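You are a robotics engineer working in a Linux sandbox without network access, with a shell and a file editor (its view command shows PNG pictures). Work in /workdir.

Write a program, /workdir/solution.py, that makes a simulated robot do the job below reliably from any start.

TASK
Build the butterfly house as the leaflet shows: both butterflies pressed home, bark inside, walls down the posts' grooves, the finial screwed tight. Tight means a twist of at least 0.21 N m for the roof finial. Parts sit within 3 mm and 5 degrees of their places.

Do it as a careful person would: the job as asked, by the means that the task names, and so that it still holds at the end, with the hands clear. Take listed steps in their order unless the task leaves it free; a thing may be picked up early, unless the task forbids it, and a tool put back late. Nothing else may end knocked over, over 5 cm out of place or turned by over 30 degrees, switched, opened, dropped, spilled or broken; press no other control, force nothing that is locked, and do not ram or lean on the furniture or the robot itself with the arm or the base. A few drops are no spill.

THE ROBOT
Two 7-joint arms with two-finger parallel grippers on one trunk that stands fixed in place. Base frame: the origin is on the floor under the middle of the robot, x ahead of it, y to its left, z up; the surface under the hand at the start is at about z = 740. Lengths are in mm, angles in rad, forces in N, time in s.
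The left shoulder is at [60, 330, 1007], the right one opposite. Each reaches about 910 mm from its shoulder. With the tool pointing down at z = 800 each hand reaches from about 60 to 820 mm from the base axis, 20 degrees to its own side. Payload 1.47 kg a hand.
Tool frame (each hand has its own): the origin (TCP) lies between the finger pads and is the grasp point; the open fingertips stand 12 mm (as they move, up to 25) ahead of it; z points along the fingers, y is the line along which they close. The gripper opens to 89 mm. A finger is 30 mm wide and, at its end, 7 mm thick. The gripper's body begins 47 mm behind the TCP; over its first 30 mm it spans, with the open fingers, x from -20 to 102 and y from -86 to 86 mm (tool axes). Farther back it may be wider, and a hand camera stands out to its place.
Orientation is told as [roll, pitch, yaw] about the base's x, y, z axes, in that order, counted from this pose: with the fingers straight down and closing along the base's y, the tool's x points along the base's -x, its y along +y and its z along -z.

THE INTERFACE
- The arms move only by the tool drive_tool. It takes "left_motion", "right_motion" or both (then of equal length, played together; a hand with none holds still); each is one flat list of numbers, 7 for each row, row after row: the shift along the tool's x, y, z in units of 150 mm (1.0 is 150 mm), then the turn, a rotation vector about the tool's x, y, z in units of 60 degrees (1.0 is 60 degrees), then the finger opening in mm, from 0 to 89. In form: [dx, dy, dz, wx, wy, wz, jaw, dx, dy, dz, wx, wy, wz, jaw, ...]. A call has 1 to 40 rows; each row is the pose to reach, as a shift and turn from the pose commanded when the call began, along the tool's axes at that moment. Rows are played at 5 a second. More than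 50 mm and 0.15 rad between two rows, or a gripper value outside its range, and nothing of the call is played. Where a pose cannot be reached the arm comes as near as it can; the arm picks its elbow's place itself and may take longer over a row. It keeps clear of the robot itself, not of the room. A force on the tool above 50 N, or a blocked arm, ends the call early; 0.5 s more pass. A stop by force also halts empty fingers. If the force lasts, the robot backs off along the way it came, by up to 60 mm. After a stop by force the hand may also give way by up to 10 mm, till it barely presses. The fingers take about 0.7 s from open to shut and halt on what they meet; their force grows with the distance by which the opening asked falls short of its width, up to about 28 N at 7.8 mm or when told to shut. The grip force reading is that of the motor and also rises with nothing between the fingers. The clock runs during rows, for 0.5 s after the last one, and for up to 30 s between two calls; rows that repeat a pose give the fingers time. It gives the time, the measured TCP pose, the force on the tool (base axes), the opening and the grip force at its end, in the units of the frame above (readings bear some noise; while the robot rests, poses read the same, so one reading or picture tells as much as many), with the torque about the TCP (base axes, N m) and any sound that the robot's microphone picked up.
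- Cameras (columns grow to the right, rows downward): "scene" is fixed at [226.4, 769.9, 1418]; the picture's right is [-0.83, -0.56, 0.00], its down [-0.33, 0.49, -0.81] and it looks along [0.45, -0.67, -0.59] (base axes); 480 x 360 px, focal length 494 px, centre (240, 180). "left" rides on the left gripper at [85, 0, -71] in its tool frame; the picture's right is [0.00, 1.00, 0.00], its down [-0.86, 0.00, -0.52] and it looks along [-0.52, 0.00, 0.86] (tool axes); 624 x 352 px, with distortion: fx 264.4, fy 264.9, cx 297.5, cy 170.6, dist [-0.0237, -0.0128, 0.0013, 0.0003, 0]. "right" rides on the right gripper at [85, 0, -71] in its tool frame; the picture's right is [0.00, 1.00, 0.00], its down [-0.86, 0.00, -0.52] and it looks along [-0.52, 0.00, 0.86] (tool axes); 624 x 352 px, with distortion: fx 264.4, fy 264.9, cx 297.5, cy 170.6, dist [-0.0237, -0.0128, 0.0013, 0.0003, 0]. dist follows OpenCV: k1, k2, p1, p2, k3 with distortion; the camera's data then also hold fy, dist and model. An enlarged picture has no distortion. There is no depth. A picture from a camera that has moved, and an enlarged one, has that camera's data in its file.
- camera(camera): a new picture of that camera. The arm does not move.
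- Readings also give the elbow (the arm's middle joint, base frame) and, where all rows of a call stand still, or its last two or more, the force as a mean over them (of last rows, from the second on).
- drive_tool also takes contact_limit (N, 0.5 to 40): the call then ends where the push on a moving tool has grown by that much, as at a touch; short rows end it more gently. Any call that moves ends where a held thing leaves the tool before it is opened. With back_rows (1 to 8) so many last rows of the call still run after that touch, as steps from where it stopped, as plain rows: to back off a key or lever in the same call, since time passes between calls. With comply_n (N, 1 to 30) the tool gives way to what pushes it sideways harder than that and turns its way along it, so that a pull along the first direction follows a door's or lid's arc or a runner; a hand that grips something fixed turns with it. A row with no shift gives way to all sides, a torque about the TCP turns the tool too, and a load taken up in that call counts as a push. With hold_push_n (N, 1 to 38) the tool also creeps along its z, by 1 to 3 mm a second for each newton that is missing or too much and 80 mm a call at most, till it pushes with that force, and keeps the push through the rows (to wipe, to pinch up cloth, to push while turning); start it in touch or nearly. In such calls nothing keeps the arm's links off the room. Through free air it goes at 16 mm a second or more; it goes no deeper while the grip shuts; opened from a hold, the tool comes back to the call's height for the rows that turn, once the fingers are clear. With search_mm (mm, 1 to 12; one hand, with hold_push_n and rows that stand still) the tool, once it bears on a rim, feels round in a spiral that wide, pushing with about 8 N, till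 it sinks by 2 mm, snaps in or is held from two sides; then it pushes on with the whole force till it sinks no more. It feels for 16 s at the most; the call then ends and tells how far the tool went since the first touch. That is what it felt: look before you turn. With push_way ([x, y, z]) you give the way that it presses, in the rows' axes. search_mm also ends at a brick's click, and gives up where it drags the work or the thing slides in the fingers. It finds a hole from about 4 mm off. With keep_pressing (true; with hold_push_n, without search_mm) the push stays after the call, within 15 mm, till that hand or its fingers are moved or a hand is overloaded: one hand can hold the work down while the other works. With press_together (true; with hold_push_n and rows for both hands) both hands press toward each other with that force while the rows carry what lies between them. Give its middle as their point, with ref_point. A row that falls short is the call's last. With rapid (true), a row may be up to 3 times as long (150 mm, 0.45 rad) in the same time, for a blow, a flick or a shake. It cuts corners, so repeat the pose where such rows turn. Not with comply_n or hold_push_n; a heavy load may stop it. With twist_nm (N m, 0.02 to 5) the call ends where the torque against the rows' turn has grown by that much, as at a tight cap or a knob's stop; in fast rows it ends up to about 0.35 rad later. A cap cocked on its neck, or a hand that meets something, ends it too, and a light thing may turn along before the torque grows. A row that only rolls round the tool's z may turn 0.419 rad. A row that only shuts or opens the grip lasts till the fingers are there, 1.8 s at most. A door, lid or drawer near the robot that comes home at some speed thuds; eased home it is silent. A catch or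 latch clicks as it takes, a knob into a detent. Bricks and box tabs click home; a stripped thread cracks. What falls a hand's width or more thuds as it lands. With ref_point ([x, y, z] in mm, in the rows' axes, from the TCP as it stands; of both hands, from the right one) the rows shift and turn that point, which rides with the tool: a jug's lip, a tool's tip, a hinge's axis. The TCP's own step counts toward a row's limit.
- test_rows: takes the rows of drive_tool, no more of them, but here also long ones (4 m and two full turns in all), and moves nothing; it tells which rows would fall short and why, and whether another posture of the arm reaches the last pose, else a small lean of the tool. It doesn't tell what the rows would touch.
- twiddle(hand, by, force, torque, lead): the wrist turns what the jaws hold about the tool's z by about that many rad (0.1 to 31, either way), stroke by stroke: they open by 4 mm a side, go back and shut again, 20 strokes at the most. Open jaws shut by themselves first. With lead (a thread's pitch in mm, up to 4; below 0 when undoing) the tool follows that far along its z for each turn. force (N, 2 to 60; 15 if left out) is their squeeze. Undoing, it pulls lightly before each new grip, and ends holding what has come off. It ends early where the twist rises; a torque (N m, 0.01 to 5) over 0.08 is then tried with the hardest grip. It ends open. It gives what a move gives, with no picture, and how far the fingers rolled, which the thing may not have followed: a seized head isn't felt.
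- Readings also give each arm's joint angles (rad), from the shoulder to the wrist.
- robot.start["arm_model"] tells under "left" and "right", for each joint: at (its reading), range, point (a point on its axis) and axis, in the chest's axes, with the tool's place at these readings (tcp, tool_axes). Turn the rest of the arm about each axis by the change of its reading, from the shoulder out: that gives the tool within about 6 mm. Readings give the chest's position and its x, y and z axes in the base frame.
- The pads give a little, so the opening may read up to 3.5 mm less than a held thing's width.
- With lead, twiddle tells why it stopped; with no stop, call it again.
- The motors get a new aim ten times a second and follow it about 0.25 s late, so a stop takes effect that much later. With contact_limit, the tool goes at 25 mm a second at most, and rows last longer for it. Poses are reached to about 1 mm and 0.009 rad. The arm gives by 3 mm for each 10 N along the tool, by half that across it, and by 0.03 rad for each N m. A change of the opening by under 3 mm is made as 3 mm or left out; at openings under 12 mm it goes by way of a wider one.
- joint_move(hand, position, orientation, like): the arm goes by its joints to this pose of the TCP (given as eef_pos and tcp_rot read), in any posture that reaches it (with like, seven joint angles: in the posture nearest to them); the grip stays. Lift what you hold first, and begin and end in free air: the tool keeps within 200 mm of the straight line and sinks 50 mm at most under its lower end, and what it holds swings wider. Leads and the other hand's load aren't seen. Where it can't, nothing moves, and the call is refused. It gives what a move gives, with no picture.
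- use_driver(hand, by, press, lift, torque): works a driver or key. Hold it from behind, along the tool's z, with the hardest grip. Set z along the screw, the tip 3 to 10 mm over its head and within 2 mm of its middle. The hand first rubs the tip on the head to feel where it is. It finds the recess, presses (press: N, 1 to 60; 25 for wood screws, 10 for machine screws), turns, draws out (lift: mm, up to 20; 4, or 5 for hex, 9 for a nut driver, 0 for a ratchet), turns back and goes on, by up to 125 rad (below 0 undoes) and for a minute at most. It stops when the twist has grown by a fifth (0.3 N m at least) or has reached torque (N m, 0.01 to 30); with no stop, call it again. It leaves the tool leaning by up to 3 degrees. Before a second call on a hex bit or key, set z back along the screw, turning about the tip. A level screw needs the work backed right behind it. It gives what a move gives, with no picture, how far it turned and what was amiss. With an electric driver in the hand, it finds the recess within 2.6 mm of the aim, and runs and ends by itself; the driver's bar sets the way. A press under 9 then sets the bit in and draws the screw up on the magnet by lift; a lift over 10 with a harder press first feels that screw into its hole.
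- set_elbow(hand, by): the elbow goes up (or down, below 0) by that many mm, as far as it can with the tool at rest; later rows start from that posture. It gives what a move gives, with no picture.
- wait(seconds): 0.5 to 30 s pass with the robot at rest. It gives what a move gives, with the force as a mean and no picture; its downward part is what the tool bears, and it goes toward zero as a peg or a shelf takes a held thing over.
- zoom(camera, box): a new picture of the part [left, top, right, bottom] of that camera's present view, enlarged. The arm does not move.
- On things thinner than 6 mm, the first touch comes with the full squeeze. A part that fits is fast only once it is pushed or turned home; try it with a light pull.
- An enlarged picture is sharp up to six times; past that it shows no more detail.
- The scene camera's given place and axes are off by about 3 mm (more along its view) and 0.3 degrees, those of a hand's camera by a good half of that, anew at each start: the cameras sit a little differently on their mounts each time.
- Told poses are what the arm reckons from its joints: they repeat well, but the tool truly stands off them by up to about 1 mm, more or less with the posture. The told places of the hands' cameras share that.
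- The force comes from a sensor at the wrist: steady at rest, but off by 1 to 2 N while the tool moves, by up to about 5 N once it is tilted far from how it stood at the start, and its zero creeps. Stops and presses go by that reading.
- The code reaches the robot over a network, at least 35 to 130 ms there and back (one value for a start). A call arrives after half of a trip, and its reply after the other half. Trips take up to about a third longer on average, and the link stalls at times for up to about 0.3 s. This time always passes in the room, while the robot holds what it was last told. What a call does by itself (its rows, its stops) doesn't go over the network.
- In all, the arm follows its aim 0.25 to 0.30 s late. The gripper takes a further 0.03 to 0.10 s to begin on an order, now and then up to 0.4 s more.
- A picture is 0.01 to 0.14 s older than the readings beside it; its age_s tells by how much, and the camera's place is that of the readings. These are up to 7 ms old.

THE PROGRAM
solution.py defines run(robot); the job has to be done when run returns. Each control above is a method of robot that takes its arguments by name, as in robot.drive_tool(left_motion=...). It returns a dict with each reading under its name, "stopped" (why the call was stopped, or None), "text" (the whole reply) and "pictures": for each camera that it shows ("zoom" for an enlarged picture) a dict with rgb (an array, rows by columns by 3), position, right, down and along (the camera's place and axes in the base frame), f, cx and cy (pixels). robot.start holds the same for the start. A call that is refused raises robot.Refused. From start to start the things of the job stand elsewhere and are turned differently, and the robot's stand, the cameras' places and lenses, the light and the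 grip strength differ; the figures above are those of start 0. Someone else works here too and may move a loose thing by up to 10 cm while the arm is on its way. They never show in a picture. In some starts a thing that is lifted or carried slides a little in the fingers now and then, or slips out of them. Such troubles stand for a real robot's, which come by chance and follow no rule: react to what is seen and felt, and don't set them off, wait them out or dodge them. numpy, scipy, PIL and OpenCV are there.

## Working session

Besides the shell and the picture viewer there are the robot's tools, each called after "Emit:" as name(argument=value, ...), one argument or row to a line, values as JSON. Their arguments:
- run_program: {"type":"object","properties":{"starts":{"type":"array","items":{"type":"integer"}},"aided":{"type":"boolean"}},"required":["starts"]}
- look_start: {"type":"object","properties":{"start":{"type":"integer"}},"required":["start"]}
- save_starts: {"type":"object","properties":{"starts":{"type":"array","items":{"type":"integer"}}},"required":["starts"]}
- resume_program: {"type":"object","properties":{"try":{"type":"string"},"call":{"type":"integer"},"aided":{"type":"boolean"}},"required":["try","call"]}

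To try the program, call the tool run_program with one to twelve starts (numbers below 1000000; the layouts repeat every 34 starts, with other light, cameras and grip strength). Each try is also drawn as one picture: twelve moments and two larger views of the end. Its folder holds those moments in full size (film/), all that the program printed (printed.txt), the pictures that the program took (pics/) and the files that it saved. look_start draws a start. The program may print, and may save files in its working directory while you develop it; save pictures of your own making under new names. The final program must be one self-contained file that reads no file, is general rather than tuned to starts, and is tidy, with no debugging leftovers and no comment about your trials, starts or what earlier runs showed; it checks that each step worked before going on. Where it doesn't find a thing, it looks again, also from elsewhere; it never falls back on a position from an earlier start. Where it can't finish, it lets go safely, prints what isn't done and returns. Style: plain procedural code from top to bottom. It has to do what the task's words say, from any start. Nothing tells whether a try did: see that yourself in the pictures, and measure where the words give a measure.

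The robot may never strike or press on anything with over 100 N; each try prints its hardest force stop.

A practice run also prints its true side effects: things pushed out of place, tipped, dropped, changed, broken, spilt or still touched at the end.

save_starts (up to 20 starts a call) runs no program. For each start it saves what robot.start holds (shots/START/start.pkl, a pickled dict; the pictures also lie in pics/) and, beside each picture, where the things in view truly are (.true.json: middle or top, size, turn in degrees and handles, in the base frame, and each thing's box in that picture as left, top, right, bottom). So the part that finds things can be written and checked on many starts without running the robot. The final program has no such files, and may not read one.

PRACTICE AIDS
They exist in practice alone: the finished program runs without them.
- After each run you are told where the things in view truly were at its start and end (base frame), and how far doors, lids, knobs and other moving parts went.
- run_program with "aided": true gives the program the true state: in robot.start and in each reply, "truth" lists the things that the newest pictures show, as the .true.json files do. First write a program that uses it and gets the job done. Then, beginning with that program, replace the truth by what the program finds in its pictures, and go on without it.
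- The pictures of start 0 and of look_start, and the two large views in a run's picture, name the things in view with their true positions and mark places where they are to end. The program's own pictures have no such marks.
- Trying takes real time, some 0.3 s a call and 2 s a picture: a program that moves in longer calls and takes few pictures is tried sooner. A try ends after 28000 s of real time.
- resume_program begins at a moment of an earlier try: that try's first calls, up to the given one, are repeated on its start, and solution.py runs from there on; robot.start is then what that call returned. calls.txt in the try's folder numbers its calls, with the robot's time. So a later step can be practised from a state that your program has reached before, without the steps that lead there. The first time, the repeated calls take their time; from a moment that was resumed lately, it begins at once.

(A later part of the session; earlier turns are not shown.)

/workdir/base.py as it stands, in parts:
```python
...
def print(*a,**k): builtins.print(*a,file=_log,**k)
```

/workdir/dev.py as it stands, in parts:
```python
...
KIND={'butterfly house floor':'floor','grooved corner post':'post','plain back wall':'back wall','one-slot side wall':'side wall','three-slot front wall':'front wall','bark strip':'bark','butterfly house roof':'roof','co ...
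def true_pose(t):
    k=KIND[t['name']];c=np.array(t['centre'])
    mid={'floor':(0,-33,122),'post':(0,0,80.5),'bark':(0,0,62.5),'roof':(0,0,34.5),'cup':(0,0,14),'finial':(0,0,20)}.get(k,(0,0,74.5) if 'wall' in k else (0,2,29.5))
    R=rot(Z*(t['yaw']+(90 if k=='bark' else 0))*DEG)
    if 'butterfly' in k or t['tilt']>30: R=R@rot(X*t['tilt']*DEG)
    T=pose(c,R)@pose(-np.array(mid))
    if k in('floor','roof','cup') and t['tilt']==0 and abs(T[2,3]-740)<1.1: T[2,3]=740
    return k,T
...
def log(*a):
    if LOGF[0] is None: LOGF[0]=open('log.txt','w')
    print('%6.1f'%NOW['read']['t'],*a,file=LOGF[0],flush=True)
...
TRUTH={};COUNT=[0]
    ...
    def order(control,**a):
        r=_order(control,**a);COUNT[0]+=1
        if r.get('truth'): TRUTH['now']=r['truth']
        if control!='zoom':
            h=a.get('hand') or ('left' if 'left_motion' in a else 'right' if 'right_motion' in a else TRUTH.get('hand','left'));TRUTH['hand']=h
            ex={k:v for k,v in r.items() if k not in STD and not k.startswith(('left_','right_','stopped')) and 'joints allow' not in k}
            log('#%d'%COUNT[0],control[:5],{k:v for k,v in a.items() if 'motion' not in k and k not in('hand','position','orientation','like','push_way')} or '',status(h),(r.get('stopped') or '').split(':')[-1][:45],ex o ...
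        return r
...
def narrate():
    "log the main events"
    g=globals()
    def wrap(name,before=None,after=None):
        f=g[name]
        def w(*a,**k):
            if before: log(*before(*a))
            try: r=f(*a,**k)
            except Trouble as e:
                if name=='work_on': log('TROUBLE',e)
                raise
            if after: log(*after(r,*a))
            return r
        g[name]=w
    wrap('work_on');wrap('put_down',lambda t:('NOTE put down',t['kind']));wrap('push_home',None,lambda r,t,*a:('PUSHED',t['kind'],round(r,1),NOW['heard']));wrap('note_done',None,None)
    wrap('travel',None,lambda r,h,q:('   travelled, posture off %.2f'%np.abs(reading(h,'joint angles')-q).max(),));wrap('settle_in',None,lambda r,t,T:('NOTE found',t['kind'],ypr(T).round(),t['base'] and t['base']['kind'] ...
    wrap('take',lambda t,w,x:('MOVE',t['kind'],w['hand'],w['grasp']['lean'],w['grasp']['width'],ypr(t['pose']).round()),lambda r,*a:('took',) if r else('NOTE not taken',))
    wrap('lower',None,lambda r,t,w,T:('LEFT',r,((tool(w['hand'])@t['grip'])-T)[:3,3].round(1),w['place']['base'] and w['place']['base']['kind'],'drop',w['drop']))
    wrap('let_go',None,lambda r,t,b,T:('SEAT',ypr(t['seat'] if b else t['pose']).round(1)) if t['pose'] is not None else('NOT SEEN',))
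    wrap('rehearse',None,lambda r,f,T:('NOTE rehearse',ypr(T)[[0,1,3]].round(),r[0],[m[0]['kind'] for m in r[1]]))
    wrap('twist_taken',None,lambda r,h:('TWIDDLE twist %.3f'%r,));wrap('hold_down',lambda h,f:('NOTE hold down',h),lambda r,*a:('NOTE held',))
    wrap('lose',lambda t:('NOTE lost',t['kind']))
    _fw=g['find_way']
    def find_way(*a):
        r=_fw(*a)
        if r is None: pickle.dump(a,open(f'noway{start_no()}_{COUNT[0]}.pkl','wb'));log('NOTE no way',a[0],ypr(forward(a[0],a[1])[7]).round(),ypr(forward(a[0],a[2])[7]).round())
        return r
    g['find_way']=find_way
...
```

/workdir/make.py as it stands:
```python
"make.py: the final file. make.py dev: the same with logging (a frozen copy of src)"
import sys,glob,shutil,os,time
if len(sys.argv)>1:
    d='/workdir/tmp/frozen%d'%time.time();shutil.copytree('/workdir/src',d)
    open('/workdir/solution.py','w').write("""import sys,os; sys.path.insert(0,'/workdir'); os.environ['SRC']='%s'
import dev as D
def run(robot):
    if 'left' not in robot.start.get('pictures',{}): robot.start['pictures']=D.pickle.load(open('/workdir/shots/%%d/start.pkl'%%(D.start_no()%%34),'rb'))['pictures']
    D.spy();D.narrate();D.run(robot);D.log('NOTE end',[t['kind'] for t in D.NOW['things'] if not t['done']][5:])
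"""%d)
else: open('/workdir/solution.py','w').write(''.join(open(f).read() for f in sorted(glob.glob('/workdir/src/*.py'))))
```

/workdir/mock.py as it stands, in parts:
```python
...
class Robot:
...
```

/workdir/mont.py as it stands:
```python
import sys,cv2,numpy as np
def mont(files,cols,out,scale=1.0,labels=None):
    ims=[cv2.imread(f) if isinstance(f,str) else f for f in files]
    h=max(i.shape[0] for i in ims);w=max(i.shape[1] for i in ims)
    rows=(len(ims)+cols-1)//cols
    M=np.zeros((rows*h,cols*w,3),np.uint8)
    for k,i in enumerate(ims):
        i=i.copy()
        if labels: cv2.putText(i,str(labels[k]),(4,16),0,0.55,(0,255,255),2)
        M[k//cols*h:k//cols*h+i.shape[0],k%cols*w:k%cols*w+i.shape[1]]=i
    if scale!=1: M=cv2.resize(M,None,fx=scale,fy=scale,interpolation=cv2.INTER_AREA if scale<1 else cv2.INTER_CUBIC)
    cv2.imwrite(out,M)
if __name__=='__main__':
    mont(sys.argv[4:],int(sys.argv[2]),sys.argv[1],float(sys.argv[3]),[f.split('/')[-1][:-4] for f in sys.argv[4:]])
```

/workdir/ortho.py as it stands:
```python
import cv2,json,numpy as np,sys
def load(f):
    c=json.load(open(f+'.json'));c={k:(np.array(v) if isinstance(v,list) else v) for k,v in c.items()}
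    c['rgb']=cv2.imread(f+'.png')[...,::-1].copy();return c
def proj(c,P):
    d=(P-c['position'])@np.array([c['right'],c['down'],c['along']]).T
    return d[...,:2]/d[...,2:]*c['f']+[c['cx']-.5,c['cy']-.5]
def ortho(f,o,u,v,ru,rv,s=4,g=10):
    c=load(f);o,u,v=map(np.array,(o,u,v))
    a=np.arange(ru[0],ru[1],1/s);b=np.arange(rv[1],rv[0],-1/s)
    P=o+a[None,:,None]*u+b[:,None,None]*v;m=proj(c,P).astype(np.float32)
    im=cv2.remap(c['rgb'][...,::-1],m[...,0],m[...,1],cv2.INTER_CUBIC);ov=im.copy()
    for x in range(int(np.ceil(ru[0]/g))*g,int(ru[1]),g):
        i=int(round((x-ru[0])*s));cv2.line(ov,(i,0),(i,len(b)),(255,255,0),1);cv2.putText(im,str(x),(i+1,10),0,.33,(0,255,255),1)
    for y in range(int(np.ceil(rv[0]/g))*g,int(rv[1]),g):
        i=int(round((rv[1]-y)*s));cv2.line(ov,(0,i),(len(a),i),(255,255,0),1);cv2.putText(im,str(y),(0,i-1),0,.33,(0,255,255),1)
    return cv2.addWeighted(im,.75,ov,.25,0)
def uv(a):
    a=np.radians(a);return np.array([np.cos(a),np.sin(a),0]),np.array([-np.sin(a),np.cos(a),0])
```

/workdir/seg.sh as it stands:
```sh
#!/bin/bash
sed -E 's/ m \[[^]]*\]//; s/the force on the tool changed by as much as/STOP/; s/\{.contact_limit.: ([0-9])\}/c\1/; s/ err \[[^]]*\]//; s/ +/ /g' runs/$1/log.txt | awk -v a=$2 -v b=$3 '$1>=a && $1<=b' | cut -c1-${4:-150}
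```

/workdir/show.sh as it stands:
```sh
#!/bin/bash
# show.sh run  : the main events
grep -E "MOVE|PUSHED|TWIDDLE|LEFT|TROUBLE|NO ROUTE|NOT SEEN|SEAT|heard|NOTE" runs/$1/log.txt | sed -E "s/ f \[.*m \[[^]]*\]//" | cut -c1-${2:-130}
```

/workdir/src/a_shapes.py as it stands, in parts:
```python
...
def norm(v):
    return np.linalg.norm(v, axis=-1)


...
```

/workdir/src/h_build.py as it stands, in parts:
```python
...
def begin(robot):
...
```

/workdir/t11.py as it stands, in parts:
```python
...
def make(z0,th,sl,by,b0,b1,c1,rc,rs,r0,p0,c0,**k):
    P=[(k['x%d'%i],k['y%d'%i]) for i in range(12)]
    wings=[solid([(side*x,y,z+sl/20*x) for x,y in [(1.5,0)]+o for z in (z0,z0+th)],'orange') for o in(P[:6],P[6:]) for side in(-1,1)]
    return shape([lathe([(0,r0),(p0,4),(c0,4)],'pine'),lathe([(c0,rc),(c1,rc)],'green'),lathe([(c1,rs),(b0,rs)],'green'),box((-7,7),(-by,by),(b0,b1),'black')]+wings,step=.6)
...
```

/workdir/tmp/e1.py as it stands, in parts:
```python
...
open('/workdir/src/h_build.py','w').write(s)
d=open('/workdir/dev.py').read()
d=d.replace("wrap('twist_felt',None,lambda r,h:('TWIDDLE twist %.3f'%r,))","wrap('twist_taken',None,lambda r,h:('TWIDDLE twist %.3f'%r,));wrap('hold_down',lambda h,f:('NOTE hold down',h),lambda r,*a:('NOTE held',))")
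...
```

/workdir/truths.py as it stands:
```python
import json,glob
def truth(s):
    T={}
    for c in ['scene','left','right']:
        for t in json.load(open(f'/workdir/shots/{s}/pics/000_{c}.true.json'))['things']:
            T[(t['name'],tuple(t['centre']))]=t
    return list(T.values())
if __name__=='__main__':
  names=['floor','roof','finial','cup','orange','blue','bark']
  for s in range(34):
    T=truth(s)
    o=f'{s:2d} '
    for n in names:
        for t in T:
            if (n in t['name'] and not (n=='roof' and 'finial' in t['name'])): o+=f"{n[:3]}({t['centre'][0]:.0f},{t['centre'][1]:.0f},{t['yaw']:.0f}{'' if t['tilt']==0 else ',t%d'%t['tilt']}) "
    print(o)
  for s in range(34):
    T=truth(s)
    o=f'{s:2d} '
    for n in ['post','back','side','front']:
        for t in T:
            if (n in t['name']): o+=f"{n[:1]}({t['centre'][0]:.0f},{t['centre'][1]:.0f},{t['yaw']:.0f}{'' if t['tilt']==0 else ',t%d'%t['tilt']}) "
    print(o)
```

```bash
cd /workdir && cat >> dev.py <<'E'
SEEN={}
def true_seats(tag):
    "log how far the parts in the house truly are from their seats"
    tr=[(t,*true_pose(t)) for t in TRUTH.get('now',[]) if t['name'] in KIND];F=[T for t,k,T in tr if k=='floor']
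    if not F: return
    o=[]
    for i,(k,S,_) in enumerate(x for step in STEPS for x in step):
        m=(0,0,36) if k in BUTTERFLIES else SHAPES[k]['middle']
        c=[(at(inv(F[0]),t['centre'])-at(S,(0,2,29.5) if k in BUTTERFLIES else m),t['tilt']) for t,j,T in tr if j==k]
        if c:
            d,tilt=min(c,key=lambda c:norm(c[0]))
            if norm(d)<25: SEEN[i]=(k,d.round(1).tolist(),tilt,round(NOW['read']['t']))
            if 2.2<norm(d)<25 or norm(d)<25 and tilt>2: o.append(SEEN[i][:3])
    if o: log('TRUE',tag,o)
def verdict():
    for c in ('scene','left','right'): order('camera',camera=c);true_seats('end')
    log('VERDICT seen',len(SEEN),'of 15; off:',[v for v in SEEN.values() if norm(np.array(v[1]))>2.2 or v[2]>2])
E
python - <<'E'
d=open('/workdir/dev.py').read()
d=d.replace("wrap('let_go',None,lambda r,t,b,T:('SEAT',","wrap('let_go',None,lambda r,t,b,T:true_seats('') or ('SEAT',")
open('/workdir/dev.py','w').write(d)
m=open('/workdir/make.py').read()
m=m.replace("D.run(robot);D.log(","D.run(robot);D.verdict();D.log(")
open('/workdir/make.py','w').write(m)
E
sed -i 's/MOVE|PUSHED/MOVE|TRUE|VERDICT|PUSHED/' show.sh
cat > brief.sh <<'E'
#!/bin/bash
# brief.sh RUNPREFIX : troubles and verdicts
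for d in runs/$1_start*; do echo "== $d $(tail -1 $d/log.txt | cut -c1-60)"; grep -E "TROUBLE|VERDICT|TWIDDLE|put down|thud|crack" $d/log.txt | sed -E "s/ f \[.*m \[[^]]*\]//; s/TROUBLE //; s/ +/ /g" | cut -c1-${2:-170} | head -${3:-14}; done
E
chmod +x brief.sh; python -c "
from truths import truth
print(truth(0)[0],truth(0)[-1])"; python make.py dev; python - <<'E'
import sys; sys.path.insert(0,'/workdir')
import dev as D, mock, os
from truths import truth
os.chdir('/workdir/tmp');D.begin(mock.Robot(0));D.TRUTH['now']=truth(0);D.true_seats('x');print(D.SEEN)
E
```

```text
{'name': 'butterfly house floor', 'centre': [570.0, 90.0, 862.0], 'size': [144.0, 198.0, 244.0], 'yaw': 115.0, 'tilt': 0, 'foot_top_z': [740.0, 984.0], 'box': [400, 99, 586, 290]} {'name': 'blue stem butterfly', 'centre': [510.0, -359.0, 752.0], 'size': [48.0, 34.0, 59.0], 'yaw': -152.0, 'tilt': 80, 'foot_top_z': [730.0, 774.0], 'box': [166, 119, 205, 150]}
{}
```

Emit:
run_program(
  starts=[1,6,7,10,12,13,14,15],
  aided=true,
)

```text
start 1: the program ran to its end; ended at 365 s after 601 calls; force stops 0; side effects: none; picture: runs/022_start1/film.png
truly, at the start (base frame, mm): butterfly house floor middle [672.0, 60.0, 862.0], turned 90.0 degrees; grooved corner post middle [476.0, 302.0, 829.0], turned 104.0 degrees; grooved corner post middle [487.0, 254.0, 829.0], turned 104.0 degrees; grooved corner post middle [499.0, 205.0, 829.0], turned -166.0 degrees; grooved corner post middle [511.0, 156.0, 829.0], turned -166.0 degrees; plain back wall middle [822.0, 311.0, 821.0], turned -108.0 degrees; one-slot side wall middle [727.0, 342.0, 821.0], turned -108.0 degrees; one-slot side wall middle [789.0, 212.0, 821.0], turned -108.0 degrees; three-slot front wall middle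 [694.0, 243.0, 821.0], turned -108.0 degrees; bark strip middle [495.0, -27.0, 810.0], turned -102.0 degrees; bark strip middle [485.0, -76.0, 810.0], turned -102.0 degrees; butterfly house roof middle [700.0, -100.0, 774.0], turned -90.0 degrees; copper nectar cup middle [811.0, -202.0, 754.0], turned -87.0 degrees; roof finial middle [529.0, 67.0, 754.0], turned 64.0 degrees; orange stem butterfly middle [576.0, -229.0, 752.0], turned 80.0 degrees; blue stem butterfly middle [700.0, -262.0, 752.0], turned -123.0 degrees
truly, at the end (base frame, mm): butterfly house floor middle [632.0, 66.0, 862.0], turned 110.0 degrees; grooved corner post middle [476.0, 302.0, 829.0], turned 104.0 degrees; grooved corner post middle [487.0, 254.0, 829.0], turned 104.0 degrees; grooved corner post middle [499.0, 205.0, 829.0], turned -166.0 degrees; grooved corner post middle [511.0, 156.0, 829.0], turned -166.0 degrees; plain back wall middle [822.0, 311.0, 821.0], turned -108.0 degrees; one-slot side wall middle [727.0, 342.0, 821.0], turned -108.0 degrees; one-slot side wall middle [789.0, 212.0, 821.0], turned -108.0 degrees; three-slot front wall middle [694.0, 243.0, 821.0], turned -108.0 degrees; bark strip middle [495.0, -27.0, 810.0], turned -102.0 degrees; bark strip middle [485.0, -76.0, 810.0], turned -102.0 degrees; butterfly house roof middle [700.0, -100.0, 774.0], turned -90.0 degrees; copper nectar cup middle [811.0, -202.0, 754.0], turned -87.0 degrees; roof finial middle [594.0, 324.0, 754.0], turned 143.0 degrees; orange stem butterfly middle [719.0, 42.0, 780.0], turned 110.0 degrees; blue stem butterfly middle [700.0, -262.0, 752.0], turned -123.0 degrees
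no hand can press on the orange butterfly; trying again
no hand can press on the orange butterfly; trying again
no hand can press on the orange butterfly; trying again
no hand can press on the orange butterfly; trying again
no hand can press on the orange butterfly; trying again
no hand can press on the orange butterfly; trying again
no hand can press on the orange butterfly; trying again
no hand can press on the orange butterfly; trying again
no hand can press on the orange butterfly; trying again
no hand can press on the orange butterfly; trying again
no hand can press on the orange butterfly; trying again
no hand can press on the orange butterfly; trying again
no hand can press on the orange butterfly; trying again
Not done: cup, orange butterfly, blue butterfly, bark, bark, post, post, post, post, side wall, side wall, back wall, front wall, roof, finial

start 6: the program ran to its end; ended at 1633 s after 1150 calls; force stops 0; side effects: none; picture: runs/022_start6/film.png
truly, at the start (base frame, mm): butterfly house floor middle [722.0, -81.0, 862.0], turned 90.0 degrees; grooved corner post middle [527.0, 272.0, 829.0], turned 85.0 degrees; grooved corner post middle [523.0, 222.0, 829.0], turned 85.0 degrees; grooved corner post middle [519.0, 172.0, 829.0], turned 175.0 degrees; grooved corner post middle [515.0, 122.0, 829.0], turned 175.0 degrees; plain back wall middle [746.0, 206.0, 821.0], turned -113.0 degrees; one-slot side wall middle [654.0, 245.0, 821.0], turned -113.0 degrees; one-slot side wall middle [704.0, 110.0, 821.0], turned -113.0 degrees; three-slot front wall middle [613.0, 150.0, 821.0], turned -113.0 degrees; bark strip middle [571.0, -213.0, 810.0], turned -101.0 degrees; bark strip middle [561.0, -262.0, 810.0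], turned -101.0 degrees; butterfly house roof middle [700.0, -300.0, 774.0], turned -90.0 degrees; copper nectar cup middle [829.0, -212.0, 754.0], turned 143.0 degrees; roof finial middle [779.0, -454.0, 754.0], turned -124.0 degrees; orange stem butterfly middle [607.0, -537.0, 752.0], turned -10.0 degrees; blue stem butterfly middle [550.0, -54.0, 752.0], turned 16.0 degrees
truly, at the end (base frame, mm): butterfly house floor middle [521.0, -51.0, 862.0], turned -91.0 degrees; grooved corner post middle [508.0, -96.0, 829.0], turned -1.0 degrees; grooved corner post middle [600.0, -8.0, 829.0], turned 179.0 degrees; grooved corner post middle [510.0, -6.0, 829.0], turned -92.0 degrees; grooved corner post middle [598.0, -98.0, 829.0], turned 89.0 degrees; one-slot side wall middle [554.0, -7.0, 835.0], turned 179.0 degrees; one-slot side wall middle [553.0, -96.0, 835.0], turned 179.0 degrees; three-slot front wall middle [508.0, -51.0, 835.0], turned 89.0 degrees; bark strip middle [553.0, -70.0, 810.0], turned -91.0 degrees; bark strip middle [554.0, -33.0, 810.0], turned 89.0 degrees; butterfly house roof middle [554.0, -52.0, 937.0], turned 89.0 degrees; copper nectar cup middle [456.0, -50.0, 762.0], turned 45.0 degrees; roof finial middle [554.0, -51.0, 992.0], turned 98.0 degrees; orange stem butterfly middle [449.0, 3.0, 779.0], turned -91.0 degrees; blue stem butterfly middle [447.0, -101.0, 779.0], turned -91.0 degrees; bark rack middle [553.0, -301.0, 750.0], turned -101.0 degrees
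the floor is not where it was; trying again
The butterfly house is built.

start 7: the program ran to its end; ended at 1225 s after 1325 calls; force stops 0; side effects: bh finial on the floor; picture: runs/022_start7/film.png
truly, at the start (base frame, mm): butterfly house floor middle [733.0, 97.0, 862.0], turned -173.0 degrees; grooved corner post middle [457.0, 412.0, 829.0], turned 104.0 degrees; grooved corner post middle [469.0, 363.0, 829.0], turned 104.0 degrees; grooved corner post middle [481.0, 314.0, 829.0], turned -166.0 degrees; grooved corner post middle [493.0, 266.0, 829.0], turned -166.0 degrees; plain back wall middle [703.0, 425.0, 821.0], turned -69.0 degrees; one-slot side wall middle [609.0, 388.0, 821.0], turned -69.0 degrees; one-slot side wall middle [740.0, 328.0, 821.0], turned -69.0 degrees; three-slot front wall middle [647.0, 292.0, 821.0], turned -69.0 degrees; bark strip middle [510.0, -65.0, 810.0], turned -90.0 degrees; bark strip middle [510.0, -115.0, 810.0], turned -90.0 degrees; butterfly house roof middle [706.0, -139.0, 774.0], turned 162.0 degrees; copper nectar cup middle [751.0, -341.0, 754.0], turned 8.0 degrees; roof finial middle [445.0, 112.0, 754.0], turned -47.0 degrees; orange stem butterfly middle [435.0, -233.0, 752.0], turned 155.0 degrees; blue stem butterfly middle [574.0, 100.0, 752.0], turned 25.0 degrees
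truly, at the end (base frame, mm): butterfly house floor middle [438.0, 138.0, 871.0], turned 37.0 degrees; grooved corner post middle [464.0, 382.0, 828.0], turned 104.0 degrees; grooved corner post middle [473.0, 347.0, 830.0], turned 104.0 degrees; grooved corner post middle [481.0, 312.0, 830.0], turned -166.0 degrees; grooved corner post middle [492.0, 266.0, 829.0], turned -166.0 degrees; plain back wall middle [703.0, 425.0, 821.0], turned -69.0 degrees; one-slot side wall middle [609.0, 388.0, 821.0], turned -69.0 degrees; one-slot side wall middle [740.0, 328.0, 821.0], turned -69.0 degrees; three-slot front wall middle [647.0, 292.0, 821.0], turned -69.0 degrees; bark strip middle [515.0, -96.0, 810.0], turned -90.0 degrees; bark strip middle [510.0, -127.0, 811.0], turned -90.0 degrees; butterfly house roof middle [706.0, -139.0, 774.0], turned 162.0 degrees; copper nectar cup middle [477.0, -422.0, 754.0], turned -34.0 degrees; roof finial middle [72.0, 239.0, 23.0], turned -78.0 degrees; orange stem butterfly middle [435.0, -233.0, 752.0], turned 155.0 degrees; blue stem butterfly middle [512.0, -240.0, 778.0], turned -90.0 degrees
the floor slipped out of the fingers; trying again
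the floor does not sit in the fingers as it should; trying again
the fingers did not get hold of the floor; trying again
the floor is not where it was; trying again
the floor is not where it was; trying again
the floor is not where it was; trying again
not found: floor, bark, finial; trying again
not found: floor, finial; trying again
not found: floor, finial; trying again
not found: floor, finial; trying again
not found: floor, finial; trying again
not found: floor, finial; trying again
not found: floor, finial; trying again
not found: floor, finial; trying again
Not done: cup, orange butterfly, blue butterfly, bark, bark, post, post, post, post, side wall, side wall, back wall, front wall, roof, finial

start 10: the program ran to its end; ended at 1477 s after 1093 calls; force stops 1, the hardest at 50 N; side effects: none; picture: runs/022_start10/film.png
truly, at the start (base frame, mm): butterfly house floor middle [560.0, 51.0, 862.0], turned 122.0 degrees; grooved corner post middle [514.0, 381.0, 829.0], turned 77.0 degrees; grooved corner post middle [503.0, 332.0, 829.0], turned 77.0 degrees; grooved corner post middle [492.0, 283.0, 829.0], turned 167.0 degrees; grooved corner post middle [480.0, 235.0, 829.0], turned 167.0 degrees; plain back wall middle [703.0, 369.0, 821.0], turned -84.0 degrees; one-slot side wall middle [603.0, 357.0, 821.0], turned -84.0 degrees; one-slot side wall middle [714.0, 265.0, 821.0], turned -84.0 degrees; three-slot front wall middle [615.0, 254.0, 821.0], turned -84.0 degrees; bark strip middle [535.0, -130.0, 810.0], turned -106.0 degrees; bark strip middle [521.0, -179.0, 810.0], turned -106.0 degrees; butterfly house roof middle [677.0, -186.0, 774.0], turned -84.0 degrees; copper nectar cup middle [765.0, -324.0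, 754.0], turned -153.0 degrees; roof finial middle [805.0, -197.0, 754.0], turned -10.0 degrees; orange stem butterfly middle [743.0, -6.0, 752.0], turned 141.0 degrees; blue stem butterfly middle [648.0, -382.0, 752.0], turned -81.0 degrees
truly, at the end (base frame, mm): butterfly house floor middle [563.0, 51.0, 862.0], turned 122.0 degrees; grooved corner post middle [521.0, -29.0, 829.0], turned 31.0 degrees; grooved corner post middle [549.0, 96.0, 829.0], turned -148.0 degrees; grooved corner post middle [473.0, 48.0, 829.0], turned -58.0 degrees; grooved corner post middle [597.0, 19.0, 829.0], turned 122.0 degrees; plain back wall middle [497.0, 9.0, 835.0], turned 122.0 degrees; one-slot side wall middle [559.0, -5.0, 835.0], turned -148.0 degrees; one-slot side wall middle [511.0, 72.0, 835.0], turned -148.0 degrees; three-slot front wall middle [574.0, 57.0, 835.0], turned -58.0 degrees; bark strip middle [525.0, 50.0, 810.0], turned 122.0 degrees; butterfly house roof middle [536.0, 33.0, 937.0], turned -58.0 degrees; copper nectar cup middle [618.0, 85.0, 762.0], turned -71.0 degrees; roof finial middle [535.0, 33.0, 992.0], turned 74.0 degrees; orange stem butterfly middle [652.0, 46.0, 779.0], turned 123.0 degrees; blue stem butterfly middle [597.0, 134.0, 779.0], turned 123.0 degrees; post rack middle [497.0, 308.0, 750.0], turned -103.0 degrees
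The butterfly house is built.

start 12: the program ran to its end; ended at 1537 s after 1191 calls; force stops 0; side effects: none; picture: runs/022_start12/film.png
truly, at the start (base frame, mm): butterfly house floor middle [573.0, -45.0, 862.0], turned -92.0 degrees; grooved corner post middle [496.0, 244.0, 829.0], turned 97.0 degrees; grooved corner post middle [502.0, 195.0, 829.0], turned 97.0 degrees; grooved corner post middle [508.0, 145.0, 829.0], turned -173.0 degrees; grooved corner post middle [514.0, 95.0, 829.0], turned -173.0 degrees; plain back wall middle [702.0, 245.0, 821.0], turned -75.0 degrees; one-slot side wall middle [605.0, 220.0, 821.0], turned -75.0 degrees; one-slot side wall middle [728.0, 145.0, 821.0], turned -75.0 degrees; three-slot front wall middle [632.0, 120.0, 821.0], turned -75.0 degrees; bark strip middle [510.0, -215.0, 810.0], turned -90.0 degrees; bark strip middle [510.0, -265.0, 810.0], turned -90.0 degrees; butterfly house roof middle [685.0, -243.0, 774.0], turned -102.0 degrees; copper nectar cup middle [663.0, -363.0, 754.0], turned -180.0 degrees; roof finial middle [716.0, -401.0, 754.0], turned 9.0 degrees; orange stem butterfly middle [587.0, -470.0, 752.0], turned 1.0 degrees; blue stem butterfly middle [431.0, -403.0, 752.0], turned 153.0 degrees
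truly, at the end (base frame, mm): butterfly house floor middle [521.0, -51.0, 862.0], turned -91.0 degrees; grooved corner post middle [510.0, -6.0, 829.0], turned -92.0 degrees; grooved corner post middle [600.0, -8.0, 829.0], turned 179.0 degrees; grooved corner post middle [508.0, -96.0, 829.0], turned -1.0 degrees; grooved corner post middle [598.0, -98.0, 829.0], turned 89.0 degrees; one-slot side wall middle [554.0, -7.0, 835.0], turned -2.0 degrees; one-slot side wall middle [553.0, -97.0, 835.0], turned 179.0 degrees; three-slot front wall middle [509.0, -51.0, 835.0], turned -92.0 degrees; bark strip middle [554.0, -33.0, 810.0], turned -91.0 degrees; bark strip middle [554.0, -71.0, 810.0], turned 89.0 degrees; butterfly house roof middle [554.0, -53.0, 937.0], turned 88.0 degrees; roof finial middle [554.0, -52.0, 992.0], turned 134.0 degrees; orange stem butterfly middle [449.0, 2.0, 779.0], turned -92.0 degrees; blue stem butterfly middle [447.0, -102.0, 779.0], turned -92.0 degrees; bark rack middle [510.0, -305.0, 750.0], turned -90.0 degrees
the bark slipped out of the fingers; trying again
The butterfly house is built.

start 13: the program ran to its end; ended at 1666 s after 1199 calls; force stops 1, the hardest at 50 N; side effects: none; picture: runs/022_start13/film.png
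truly, at the start (base frame, mm): butterfly house floor middle [563.0, 63.0, 862.0], turned 91.0 degrees; grooved corner post middle [514.0, 339.0, 829.0], turned 98.0 degrees; grooved corner post middle [520.0, 290.0, 829.0], turned 98.0 degrees; grooved corner post middle [527.0, 240.0, 829.0], turned -172.0 degrees; grooved corner post middle [534.0, 191.0, 829.0], turned -172.0 degrees; plain back wall middle [716.0, 351.0, 821.0], turned -66.0 degrees; one-slot side wall middle [624.0, 311.0, 821.0], turned -66.0 degrees; one-slot side wall middle [757.0, 255.0, 821.0], turned -66.0 degrees; three-slot front wall middle [666.0, 215.0, 821.0], turned -66.0 degrees; bark strip middle [463.0, -119.0, 810.0], turned -87.0 degrees; bark strip middle [466.0, -169.0, 810.0], turned -87.0 degrees; butterfly house roof middle [720.0, -147.0, 774.0], turned -169.0 degrees; copper nectar cup middle [704.0, -285.0, 754.0], turned -26.0 degrees; roof finial middle [569.0, -260.0, 754.0], turned -80.0 degrees; orange stem butterfly middle [798.0, -277.0, 752.0], turned -21.0 degrees; blue stem butterfly middle [580.0, -66.0, 752.0], turned 6.0 degrees
truly, at the end (base frame, mm): butterfly house floor middle [516.0, 56.0, 862.0], turned -92.0 degrees; grooved corner post middle [592.0, 8.0, 829.0], turned 88.0 degrees; grooved corner post middle [505.0, 102.0, 829.0], turned -93.0 degrees; grooved corner post middle [595.0, 99.0, 829.0], turned 178.0 degrees; grooved corner post middle [502.0, 12.0, 829.0], turned -2.0 degrees; one-slot side wall middle [550.0, 100.0, 835.0], turned 178.0 degrees; one-slot side wall middle [548.0, 10.0, 835.0], turned 178.0 degrees; three-slot front wall middle [504.0, 57.0, 835.0], turned -92.0 degrees; bark strip middle [550.0, 74.0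, 810.0], turned 88.0 degrees; butterfly house roof middle [548.0, 55.0, 937.0], turned 178.0 degrees; copper nectar cup middle [451.0, 59.0, 762.0], turned 56.0 degrees; roof finial middle [549.0, 55.0, 992.0], turned -14.0 degrees; orange stem butterfly middle [444.0, 111.0, 779.0], turned -92.0 degrees; blue stem butterfly middle [441.0, 7.0, 779.0], turned -92.0 degrees
there is no free way; trying again
there is no free way; trying again
The butterfly house is built.

start 14: the program ran to its end; ended at 1520 s after 1202 calls; force stops 0; side effects: none; picture: runs/022_start14/film.png
truly, at the start (base frame, mm): butterfly house floor middle [664.0, 7.0, 862.0], turned 160.0 degrees; grooved corner post middle [457.0, 331.0, 829.0], turned 116.0 degrees; grooved corner post middle [478.0, 286.0, 829.0], turned 116.0 degrees; grooved corner post middle [500.0, 241.0, 829.0], turned -154.0 degrees; grooved corner post middle [522.0, 196.0, 829.0], turned -154.0 degrees; plain back wall middle [808.0, 303.0, 821.0], turned -103.0 degrees; one-slot side wall middle [710.0, 325.0, 821.0], turned -103.0 degrees; one-slot side wall middle [785.0, 202.0, 821.0], turned -103.0 degrees; three-slot front wall middle [687.0, 224.0, 821.0], turned -103.0 degrees; bark strip middle [557.0, -165.0, 810.0], turned -92.0 degrees; bark strip middle [555.0, -214.0, 810.0], turned -92.0 degrees; butterfly house roof middle [703.0, -237.0, 774.0], turned -89.0 degrees; copper nectar cup middle [823.0, -161.0, 754.0], turned 75.0 degrees; roof finial middle [448.0, -281.0, 754.0], turned -125.0 degrees; orange stem butterfly middle [517.0, -15.0, 752.0], turned -159.0 degrees; blue stem butterfly middle [671.0, -386.0, 752.0], turned -97.0 degrees
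truly, at the end (base frame, mm): butterfly house floor middle [562.0, -37.0, 862.0], turned 90.0 degrees; grooved corner post middle [573.0, -82.0, 829.0], turned 89.0 degrees; grooved corner post middle [484.0, -81.0, 829.0], turned -1.0 degrees; grooved corner post middle [484.0, 8.0, 829.0], turned -91.0 degrees; grooved corner post middle [574.0, 7.0, 829.0], turned 179.0 degrees; one-slot side wall middle [528.0, -82.0, 835.0], turned 0.0 degrees; one-slot side wall middle [530.0, 8.0, 835.0], turned 179.0 degrees; bark strip middle [530.0, -18.0, 810.0], turned 89.0 degrees; bark strip middle [528.0, -56.0, 810.0], turned -90.0 degrees; butterfly house roof middle [529.0, -38.0, 937.0], turned -2.0 degrees; copper nectar cup middle [627.0, -38.0, 762.0], turned 170.0 degrees; roof finial middle [529.0, -37.0, 992.0], turned -120.0 degrees; orange stem butterfly middle [635.0, -90.0, 779.0], turned 90.0 degrees; blue stem butterfly middle [635.0, 14.0, 779.0], turned 90.0 degrees; post rack middle [489.0, 264.0, 750.0], turned -64.0 degrees
the arm stopped on its way; trying again
the post slipped out of the fingers; trying again
the arm stopped on its way; trying again
the roof slipped out of the fingers; trying again
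The butterfly house is built.

start 15: the program ran to its end; ended at 1631 s after 1145 calls; force stops 0; side effects: none; picture: runs/022_start15/film.png
truly, at the start (base frame, mm): butterfly house floor middle [542.0, 20.0, 862.0], turned -178.0 degrees; grooved corner post middle [490.0, 361.0, 829.0], turned 112.0 degrees; grooved corner post middle [509.0, 315.0, 829.0], turned 112.0 degrees; grooved corner post middle [527.0, 268.0, 829.0], turned -158.0 degrees; grooved corner post middle [546.0, 222.0, 829.0], turned -158.0 degrees; plain back wall middle [788.0, 225.0, 821.0], turned -75.0 degrees; one-slot side wall middle [691.0, 199.0, 821.0], turned -75.0 degrees; one-slot side wall middle [815.0, 124.0, 821.0], turned -75.0 degrees; three-slot front wall middle [718.0, 98.0, 821.0], turned -75.0 degrees; bark strip middle [516.0, -213.0, 810.0], turned -97.0 degrees; bark strip middle [510.0, -262.0, 810.0], turned -97.0 degrees; butterfly house roof middle [655.0, -182.0, 774.0], turned -98.0 degrees; copper nectar cup middle [671.0, -418.0, 754.0], turned 81.0 degrees; roof finial middle [813.0, -154.0, 754.0], turned 54.0 degrees; orange stem butterfly middle [531.0, -132.0, 752.0], turned -85.0 degrees; blue stem butterfly middle [665.0, -343.0, 752.0], turned 151.0 degrees
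truly, at the end (base frame, mm): butterfly house floor middle [564.0, 8.0, 862.0], turned 88.0 degrees; grooved corner post middle [578.0, 53.0, 829.0], turned 178.0 degrees; grooved corner post middle [488.0, 56.0, 829.0], turned -92.0 degrees; grooved corner post middle [484.0, -33.0, 829.0], turned -2.0 degrees; grooved corner post middle [575.0, -37.0, 829.0], turned 88.0 degrees; plain back wall middle [486.0, 11.0, 835.0], turned -92.0 degrees; one-slot side wall middle [530.0, -35.0, 835.0], turned 178.0 degrees; one-slot side wall middle [533.0, 55.0, 835.0], turned 178.0 degrees; bark strip middle [531.0, -16.0, 810.0], turned 88.0 degrees; bark strip middle [532.0, 23.0, 811.0], turned -92.0 degrees; butterfly house roof middle [531.0, 10.0, 937.0], turned -92.0 degrees; copper nectar cup middle [629.0, 7.0, 762.0], turned -11.0 degrees; roof finial middle [531.0, 10.0, 992.0], turned -47.0 degrees; orange stem butterfly middle [635.0, -46.0, 779.0], turned 89.0 degrees; blue stem butterfly middle [639.0, 58.0, 779.0], turned 89.0 degrees; bark rack middle [503.0, -302.0, 750.0], turned -98.0 degrees
The butterfly house is built.
```

```bash
cd /workdir; ./brief.sh 022 200 6; for s in 6 10 12 13 14 15; do echo $s; grep -E "TRUE" runs/022_start$s/log.txt | cut -c1-200 | head -8; done
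```

```text
== runs/022_start1  364.7 NOTE end ['back wall', 'side wall', 'bark rack', 'bar
 282.8 no hand can press on the orange butterfly
 296.9 no hand can press on the orange butterfly
 296.9 no hand can press on the orange butterfly
 296.9 no hand can press on the orange butterfly
 296.9 no hand can press on the orange butterfly
 296.9 no hand can press on the orange butterfly
== runs/022_start10 1477.0 NOTE end []
1459.2 TWIDDLE twist 0.300
1477.0 VERDICT seen 15 of 15; off: []
== runs/022_start12 1536.7 NOTE end []
 315.0 NOTE put down blue butterfly
 517.5 the bark slipped out of the fingers
1524.6 TWIDDLE twist 0.300
1536.7 VERDICT seen 15 of 15; off: []
== runs/022_start13 1665.5 NOTE end []
 543.0 there is no free way
 565.1 there is no free way
1653.9 TWIDDLE twist 0.260
1665.5 VERDICT seen 15 of 15; off: [('bark', [-1.1, -1.4, -0.5], 180, 1666)]
== runs/022_start14 1519.8 NOTE end []
 814.9 the arm stopped on its way
 814.9 the post slipped out of the fingers
1163.3 #1009 drive r at [ 623.2 -194.9 1004.2] gap 0.0 the held thing left the tool; the commanded {'heard': 'thud'}
1163.3 the arm stopped on its way
1163.3 the roof slipped out of the fingers
1507.2 TWIDDLE twist 0.290
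== runs/022_start15 1630.6 NOTE end []
1619.7 TWIDDLE twist 0.280
1630.6 VERDICT seen 15 of 15; off: [('bark', [-6.1, -0.9, -0.5], 7, 1631), ('bark', [-5.1, -0.5, 0.5], 6, 1631)]
== runs/022_start6 1632.5 NOTE end []
 74.6 the floor is not where it was
1619.0 TWIDDLE twist 0.290
1632.5 VERDICT seen 15 of 15; off: []
== runs/022_start7 1224.6 NOTE end ['back wall', 'side wall', 'bark rack', 'bar
 151.7 the floor slipped out of the fingers
 241.4 #175 wait {'seconds': 0.5} l at [ 549.8 103.6 1001.3] gap 5.6 {'heard': 'thud'}
 241.4 the floor does not sit in the fingers as it should
 303.9 NOTE put down floor
 492.4 the fingers did not get hold of the floor
 690.1 the floor is not where it was
6
10
 501.4 TRUE  [('bark', [1.9, 0.1, 0.5], 3)]
12
 577.0 TRUE  [('bark', [5.0, 0.0, 0.5], 5)]
13
 787.9 TRUE  [('bark', [0.0, 0.0, 0.5], 180)]
 845.2 TRUE  [('bark', [0.0, 0.0, -0.5], 180)]
 909.5 TRUE  [('bark', [0.0, 0.0, -0.5], 180)]
 961.9 TRUE  [('bark', [0.0, 0.0, -0.5], 180)]
1026.5 TRUE  [('bark', [0.0, -1.0, -0.5], 180)]
1088.7 TRUE  [('bark', [0.0, -1.0, -0.5], 180)]
1158.9 TRUE  [('bark', [0.0, -1.0, -0.5], 180)]
1216.5 TRUE  [('bark', [0.0, -1.0, -0.5], 180)]
14
 525.4 TRUE  [('bark', [-7.0, -1.0, -0.5], 7)]
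15
1285.5 TRUE  [('bark', [-5.6, -0.4, -0.5], 7), ('bark', [-4.6, -0.7, 0.5], 5)]
1353.4 TRUE  [('bark', [-5.6, -0.4, -0.5], 7), ('bark', [-4.6, -0.7, 0.5], 5)]
1401.0 TRUE  [('bark', [-5.6, -0.4, -0.5], 7), ('bark', [-4.6, -0.7, 0.5], 5)]
1624.7 TRUE  [('bark', [-6.1, -0.9, -0.5], 7), ('bark', [-5.1, -0.5, 0.5], 6)]
1630.6 TRUE end [('bark', [-6.1, -0.9, -0.5], 7), ('bark', [-5.1, -0.5, 0.5], 6)]
1630.6 TRUE end [('bark', [-6.1, -0.9, -0.5], 7), ('bark', [-5.1, -0.5, 0.5], 6)]
1630.6 TRUE end [('bark', [-6.1, -0.9, -0.5], 7), ('bark', [-5.1, -0.5, 0.5], 6)]
```

```bash
cd /workdir && ./show.sh 022_start14 150 | awk '$1>450 && $1<720'; ./show.sh 022_start12 150 | awk '$1>500 && $1<720'; ./show.sh 022_start15 150 | awk '$1>1100 && $1<1360'; ./seg.sh 022_start14 505 527 170
```

```text
 469.3 #384 drive  r at [636.6  20.2 831. ] gap 0.0  {'heard': 'snap'}
 472.7 PUSHED blue butterfly 2.4 snap
 472.7 MOVE bark right 45 40 [ 554. -213.  746.   -2.    0.   -0.]
 521.9 LEFT True [ 0.5 -0.   0.1] floor drop 0
 525.4 TRUE  [('bark', [-7.0, -1.0, -0.5], 7)]
 525.4 SEAT [-18.8  -0.8   8.6 -90.4   0.    6.2]
 525.4 MOVE bark right 45 40 [529. -50. 748.  -0.  -0.   6.]
 556.0 LEFT True [ 0.3  0.2 -0.2] floor drop 0
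 559.4 SEAT [-14.5   0.    8.6 -90.7   0.1   2.2]
 559.4 MOVE bark right 35 40 [ 555. -162.  747.   -2.    0.    0.]
 618.5 LEFT True [ 0.4  0.4 -0.2] floor drop 0
 621.9 SEAT [18.4 -0.3  8.4 90.1  0.2  1.4]
 621.9 MOVE post left 0 20 [456. 331. 749. 116.  -0.   0.]
 677.5 LEFT True [-0.2 -0.7 -0.1] floor drop 0
 681.0 SEAT [-45.2 -45.   10.   -0.2   0.1  -0. ]
 681.0 MOVE post left 0 20 [478. 287. 749. 116.  -0.  -0.]
 517.5 NOTE lost bark
 517.5 TROUBLE the bark slipped out of the fingers
 529.4 NOTE found bark [551. -31. 748.  -1.   0.   5.] floor vs truth 2.4 mm 5.5 deg
 529.4 MOVE bark left 45 40 [551. -31. 748.  -1.   0.   5.]
 573.6 LEFT True [ 0.7  0.6 -0.4] floor drop 0
 577.0 TRUE  [('bark', [5.0, 0.0, 0.5], 5)]
 577.0 SEAT [-13.8   0.7   7.3 -89.2  -0.1  -2.3]
 577.0 MOVE bark right 65 40 [ 553.  -36.  748. -180.   -0.   -2.]
 620.0 LEFT True [-0.1 -0.4  0.3] floor drop 0
 623.4 SEAT [-19.7   0.1   8.6  90.   -0.    1.2]
 623.4 MOVE bark right 35 40 [ 510. -266.  748.    0.   -0.   -0.]
 693.0 LEFT True [ 0.6  0.3 -0.1] floor drop 0
 697.2 SEAT [17.8  0.4  9.4 89.  -0.3  1.7]
 697.2 MOVE post right 0 20 [ 511.   96.  749. -173.   -0.   -0.]
1102.7 LEFT True [ 0.7  0.5 38.7] floor drop 39
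1106.3 SEAT [45.  -0.2 20.  90.   0.  -0. ]
1106.3 MOVE back wall left 20 80 [787. 225. 747. -75.   0.   1.]
1162.0 LEFT True [-0.1  0.7 38.9] floor drop 39
1165.7 SEAT [  -0.    46.5   11.1 -180.    -0.     0.1]
1165.7 MOVE front wall left 10 80 [721. 100. 746. -75.   0.   1.]
1220.1 LEFT True [ 0.3 -0.8 38.9] floor drop 39
1223.7 SEAT [   0.   -44.7   18.6 -179.6   -0.    -0.7]
1223.7 MOVE roof right 0 32 [ 655. -182.  740.   82.    0.   -0.]
1281.8 LEFT True [-0.4  0.2  0.1] floor drop 0
1285.5 TRUE  [('bark', [-5.6, -0.4, -0.5], 7), ('bark', [-4.6, -0.7, 0.5], 5)]
1285.5 SEAT [  0.    0.1 163.  -90.    0.1   0.1]
1285.5 MOVE finial right 60 28.6 [ 825. -168.  754. -138.    1.   92.]
1349.7 LEFT True [-0.3  0.  -0.7] None drop 0
1353.4 TRUE  [('bark', [-5.6, -0.4, -0.5], 7), ('bark', [-4.6, -0.7, 0.5], 5)]
1353.4 SEAT [ 646.  -305.9  755.2  180.     0.9  -91.8]
1353.4 MOVE finial right 45 28.6 [ 646. -306.  755.  180.    1.  -92.]
 507.8 #408 drive {'contact_limit': 10} r at [528.6 -73.9 917.9] gap 39.9 f [0.3, -0.4, 0.1] 
 507.8 travelled, posture off 0.16
 508.9 #409 wait {'seconds': 0.5} r at [528.4 -73.9 917.8] gap 39.9 f [0.3, -0.5, 0.1] 
 508.9 FIT refit floor m0.84 len4810 moved 0.9 mm 0.1 deg [528.2 -31.3 739.3 90.1 -0.1 -0. ] vs truth [-0.9 1.6 -0.6]
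 508.9 FIT side_view floor m0.87 len4224 moved 1.8 mm 0.1 deg [529. -32.7 738.7 90.1 -0.1 0. ] vs truth [ 0.1 0. -1.3]
 508.9 FIT refit_held bark m0.74 len2103 moved 2.2 mm 1.9 deg [529. -52.3 794.2 -0.6 -0.8 -1.3] vs truth [-0.9 2.2 -1.3]
 508.9 FIT refit_held bark m0.74 len2100 moved 2.3 mm 2.1 deg [529. -52.3 794.2 -0.6 -0.8 -1.6] vs truth [-0.9 2.4 -1.3]
 508.9 FIT refit_held bark m0.74 len2103 moved 9.4 mm 2.1 deg [529. -52.3 794.2 -0.6 -0.8 -1.6] vs truth [-0.9 2.4 -1.3]
 508.9 FIT refit_held bark m0.59 len2049 moved 5.4 mm 2.1 deg [529.3 -52.8 771.4 0.7 -0.9 -1.7] vs truth [ -0.7 2.1 -24.1]
 512.2 #414 drive c6 r at [529.7 -75. 892.2] gap 39.9 f [0.5, -0.3, 0.0] 
 513.3 #415 wait {'seconds': 0.5} r at [529.7 -75.1 892.2] gap 39.9 f [0.5, -0.3, 0.0] 
 513.3 FIT refit floor m0.91 len1297 moved 0.6 mm 0.1 deg [528.1 -31.8 739.9 90.1 -0.1 -0. ] vs truth [-1. 1. -0.1]
 513.3 FIT side_view floor m0.86 len4255 moved 1.9 mm 0.1 deg [529.1 -32.8 738.6 90.1 -0.2 0. ] vs truth [ 0.1 -0.1 -1.4]
 513.3 FIT refit_held bark m0.75 len2166 moved 0.9 mm 0.7 deg [527.7 -50.4 769.9 0.5 0. -0.1] vs truth [-1.2 2.7 -0.6]
 513.3 FIT refit_held bark m0.76 len2166 moved 1.0 mm 0.8 deg [527.7 -50.5 770. 0.5 0. -0.4] vs truth [-1.2 2.9 -0.5]
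 513.3 FIT refit_held bark m0.76 len2160 moved 9.9 mm 0.8 deg [527.7 -50.5 770. 0.5 0. -0.4] vs truth [-1.2 2.9 -0.5]
 513.3 FIT refit_held bark m0.64 len1647 moved 6.8 mm 0.2 deg [527.7 -50.4 744.3 0.1 0. 0.1] vs truth [ -1.2 2.5 -26.2]
 515.9 #420 drive c6 r at [529.5 -76.7 884.9] gap 39.9 f [0.5, -0.2, 0.2] 
 516.9 #421 wait {'seconds': 0.5} r at [530. -76.5 885.1] gap 39.9 f [0.5, -0.2, 0.3] 
 519.3 #422 drive c3 r at [530.1 -75.7 874.9] gap 39.9 f [0.0, -0.4, 0.4] 
 520.9 #423 drive c4 r at [530.1 -76.8 870. ] gap 39.9 f [0.6, -0.1, 2.4] 
 521.9 #424 wait {'seconds': 0.5} r at [530.1 -76.9 870. ] gap 39.9 f [0.6, -0.1, 2.8] 
 521.9 LEFT True [ 0.5 -0. 0.1] floor drop 0
 522.9 #425 drive r at [530.1 -76.8 868. ] gap 54.1 f [0.5, -0.3, 0.3] 
 524.3 #426 drive r at [ 530.6 -120.9 910.2] gap 54.1 f [0.3, -0.5, 0.3] 
 525.4 #427 wait {'seconds': 0.5} r at [ 530.7 -120.7 909.8] gap 54.1 f [0.2, -0.3, 0.3] 
 525.4 FIT refit floor m0.71 len2763 moved 0.8 mm 0.2 deg [528. -31.2 739.5 90.1 -0.2 -0.1] vs truth [-1.1 1.4 -0.5]
 525.4 FIT refit floor m0.71 len2745 moved 0.9 mm 0.2 deg [528. -31.2 739.5 90.1 -0.2 -0.1] vs truth [-1.1 1.5 -0.5]
 525.4 FIT refit bark m0.44 len1581 moved 1.2 mm 3.3 deg [528.7 -49.3 748.3 -2.3 -0.5 2.2] vs truth [-2. 7.3 0.7]
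 525.4 FIT refit bark m0.78 len1581 moved 0.8 mm 6.4 deg [528.8 -50.1 748. -0.3 -0. 6.3] vs truth [-1.3 2. 0.1]
 525.4 TRUE [('bark', [-7.0, -1.0, -0.5], 7)]
 525.4 SEAT [-18.8 -0.8 8.6 -90.4 0. 6.2]
 525.4 MOVE bark right 45 40 [529. -50. 748. -0. -0. 6.]
```

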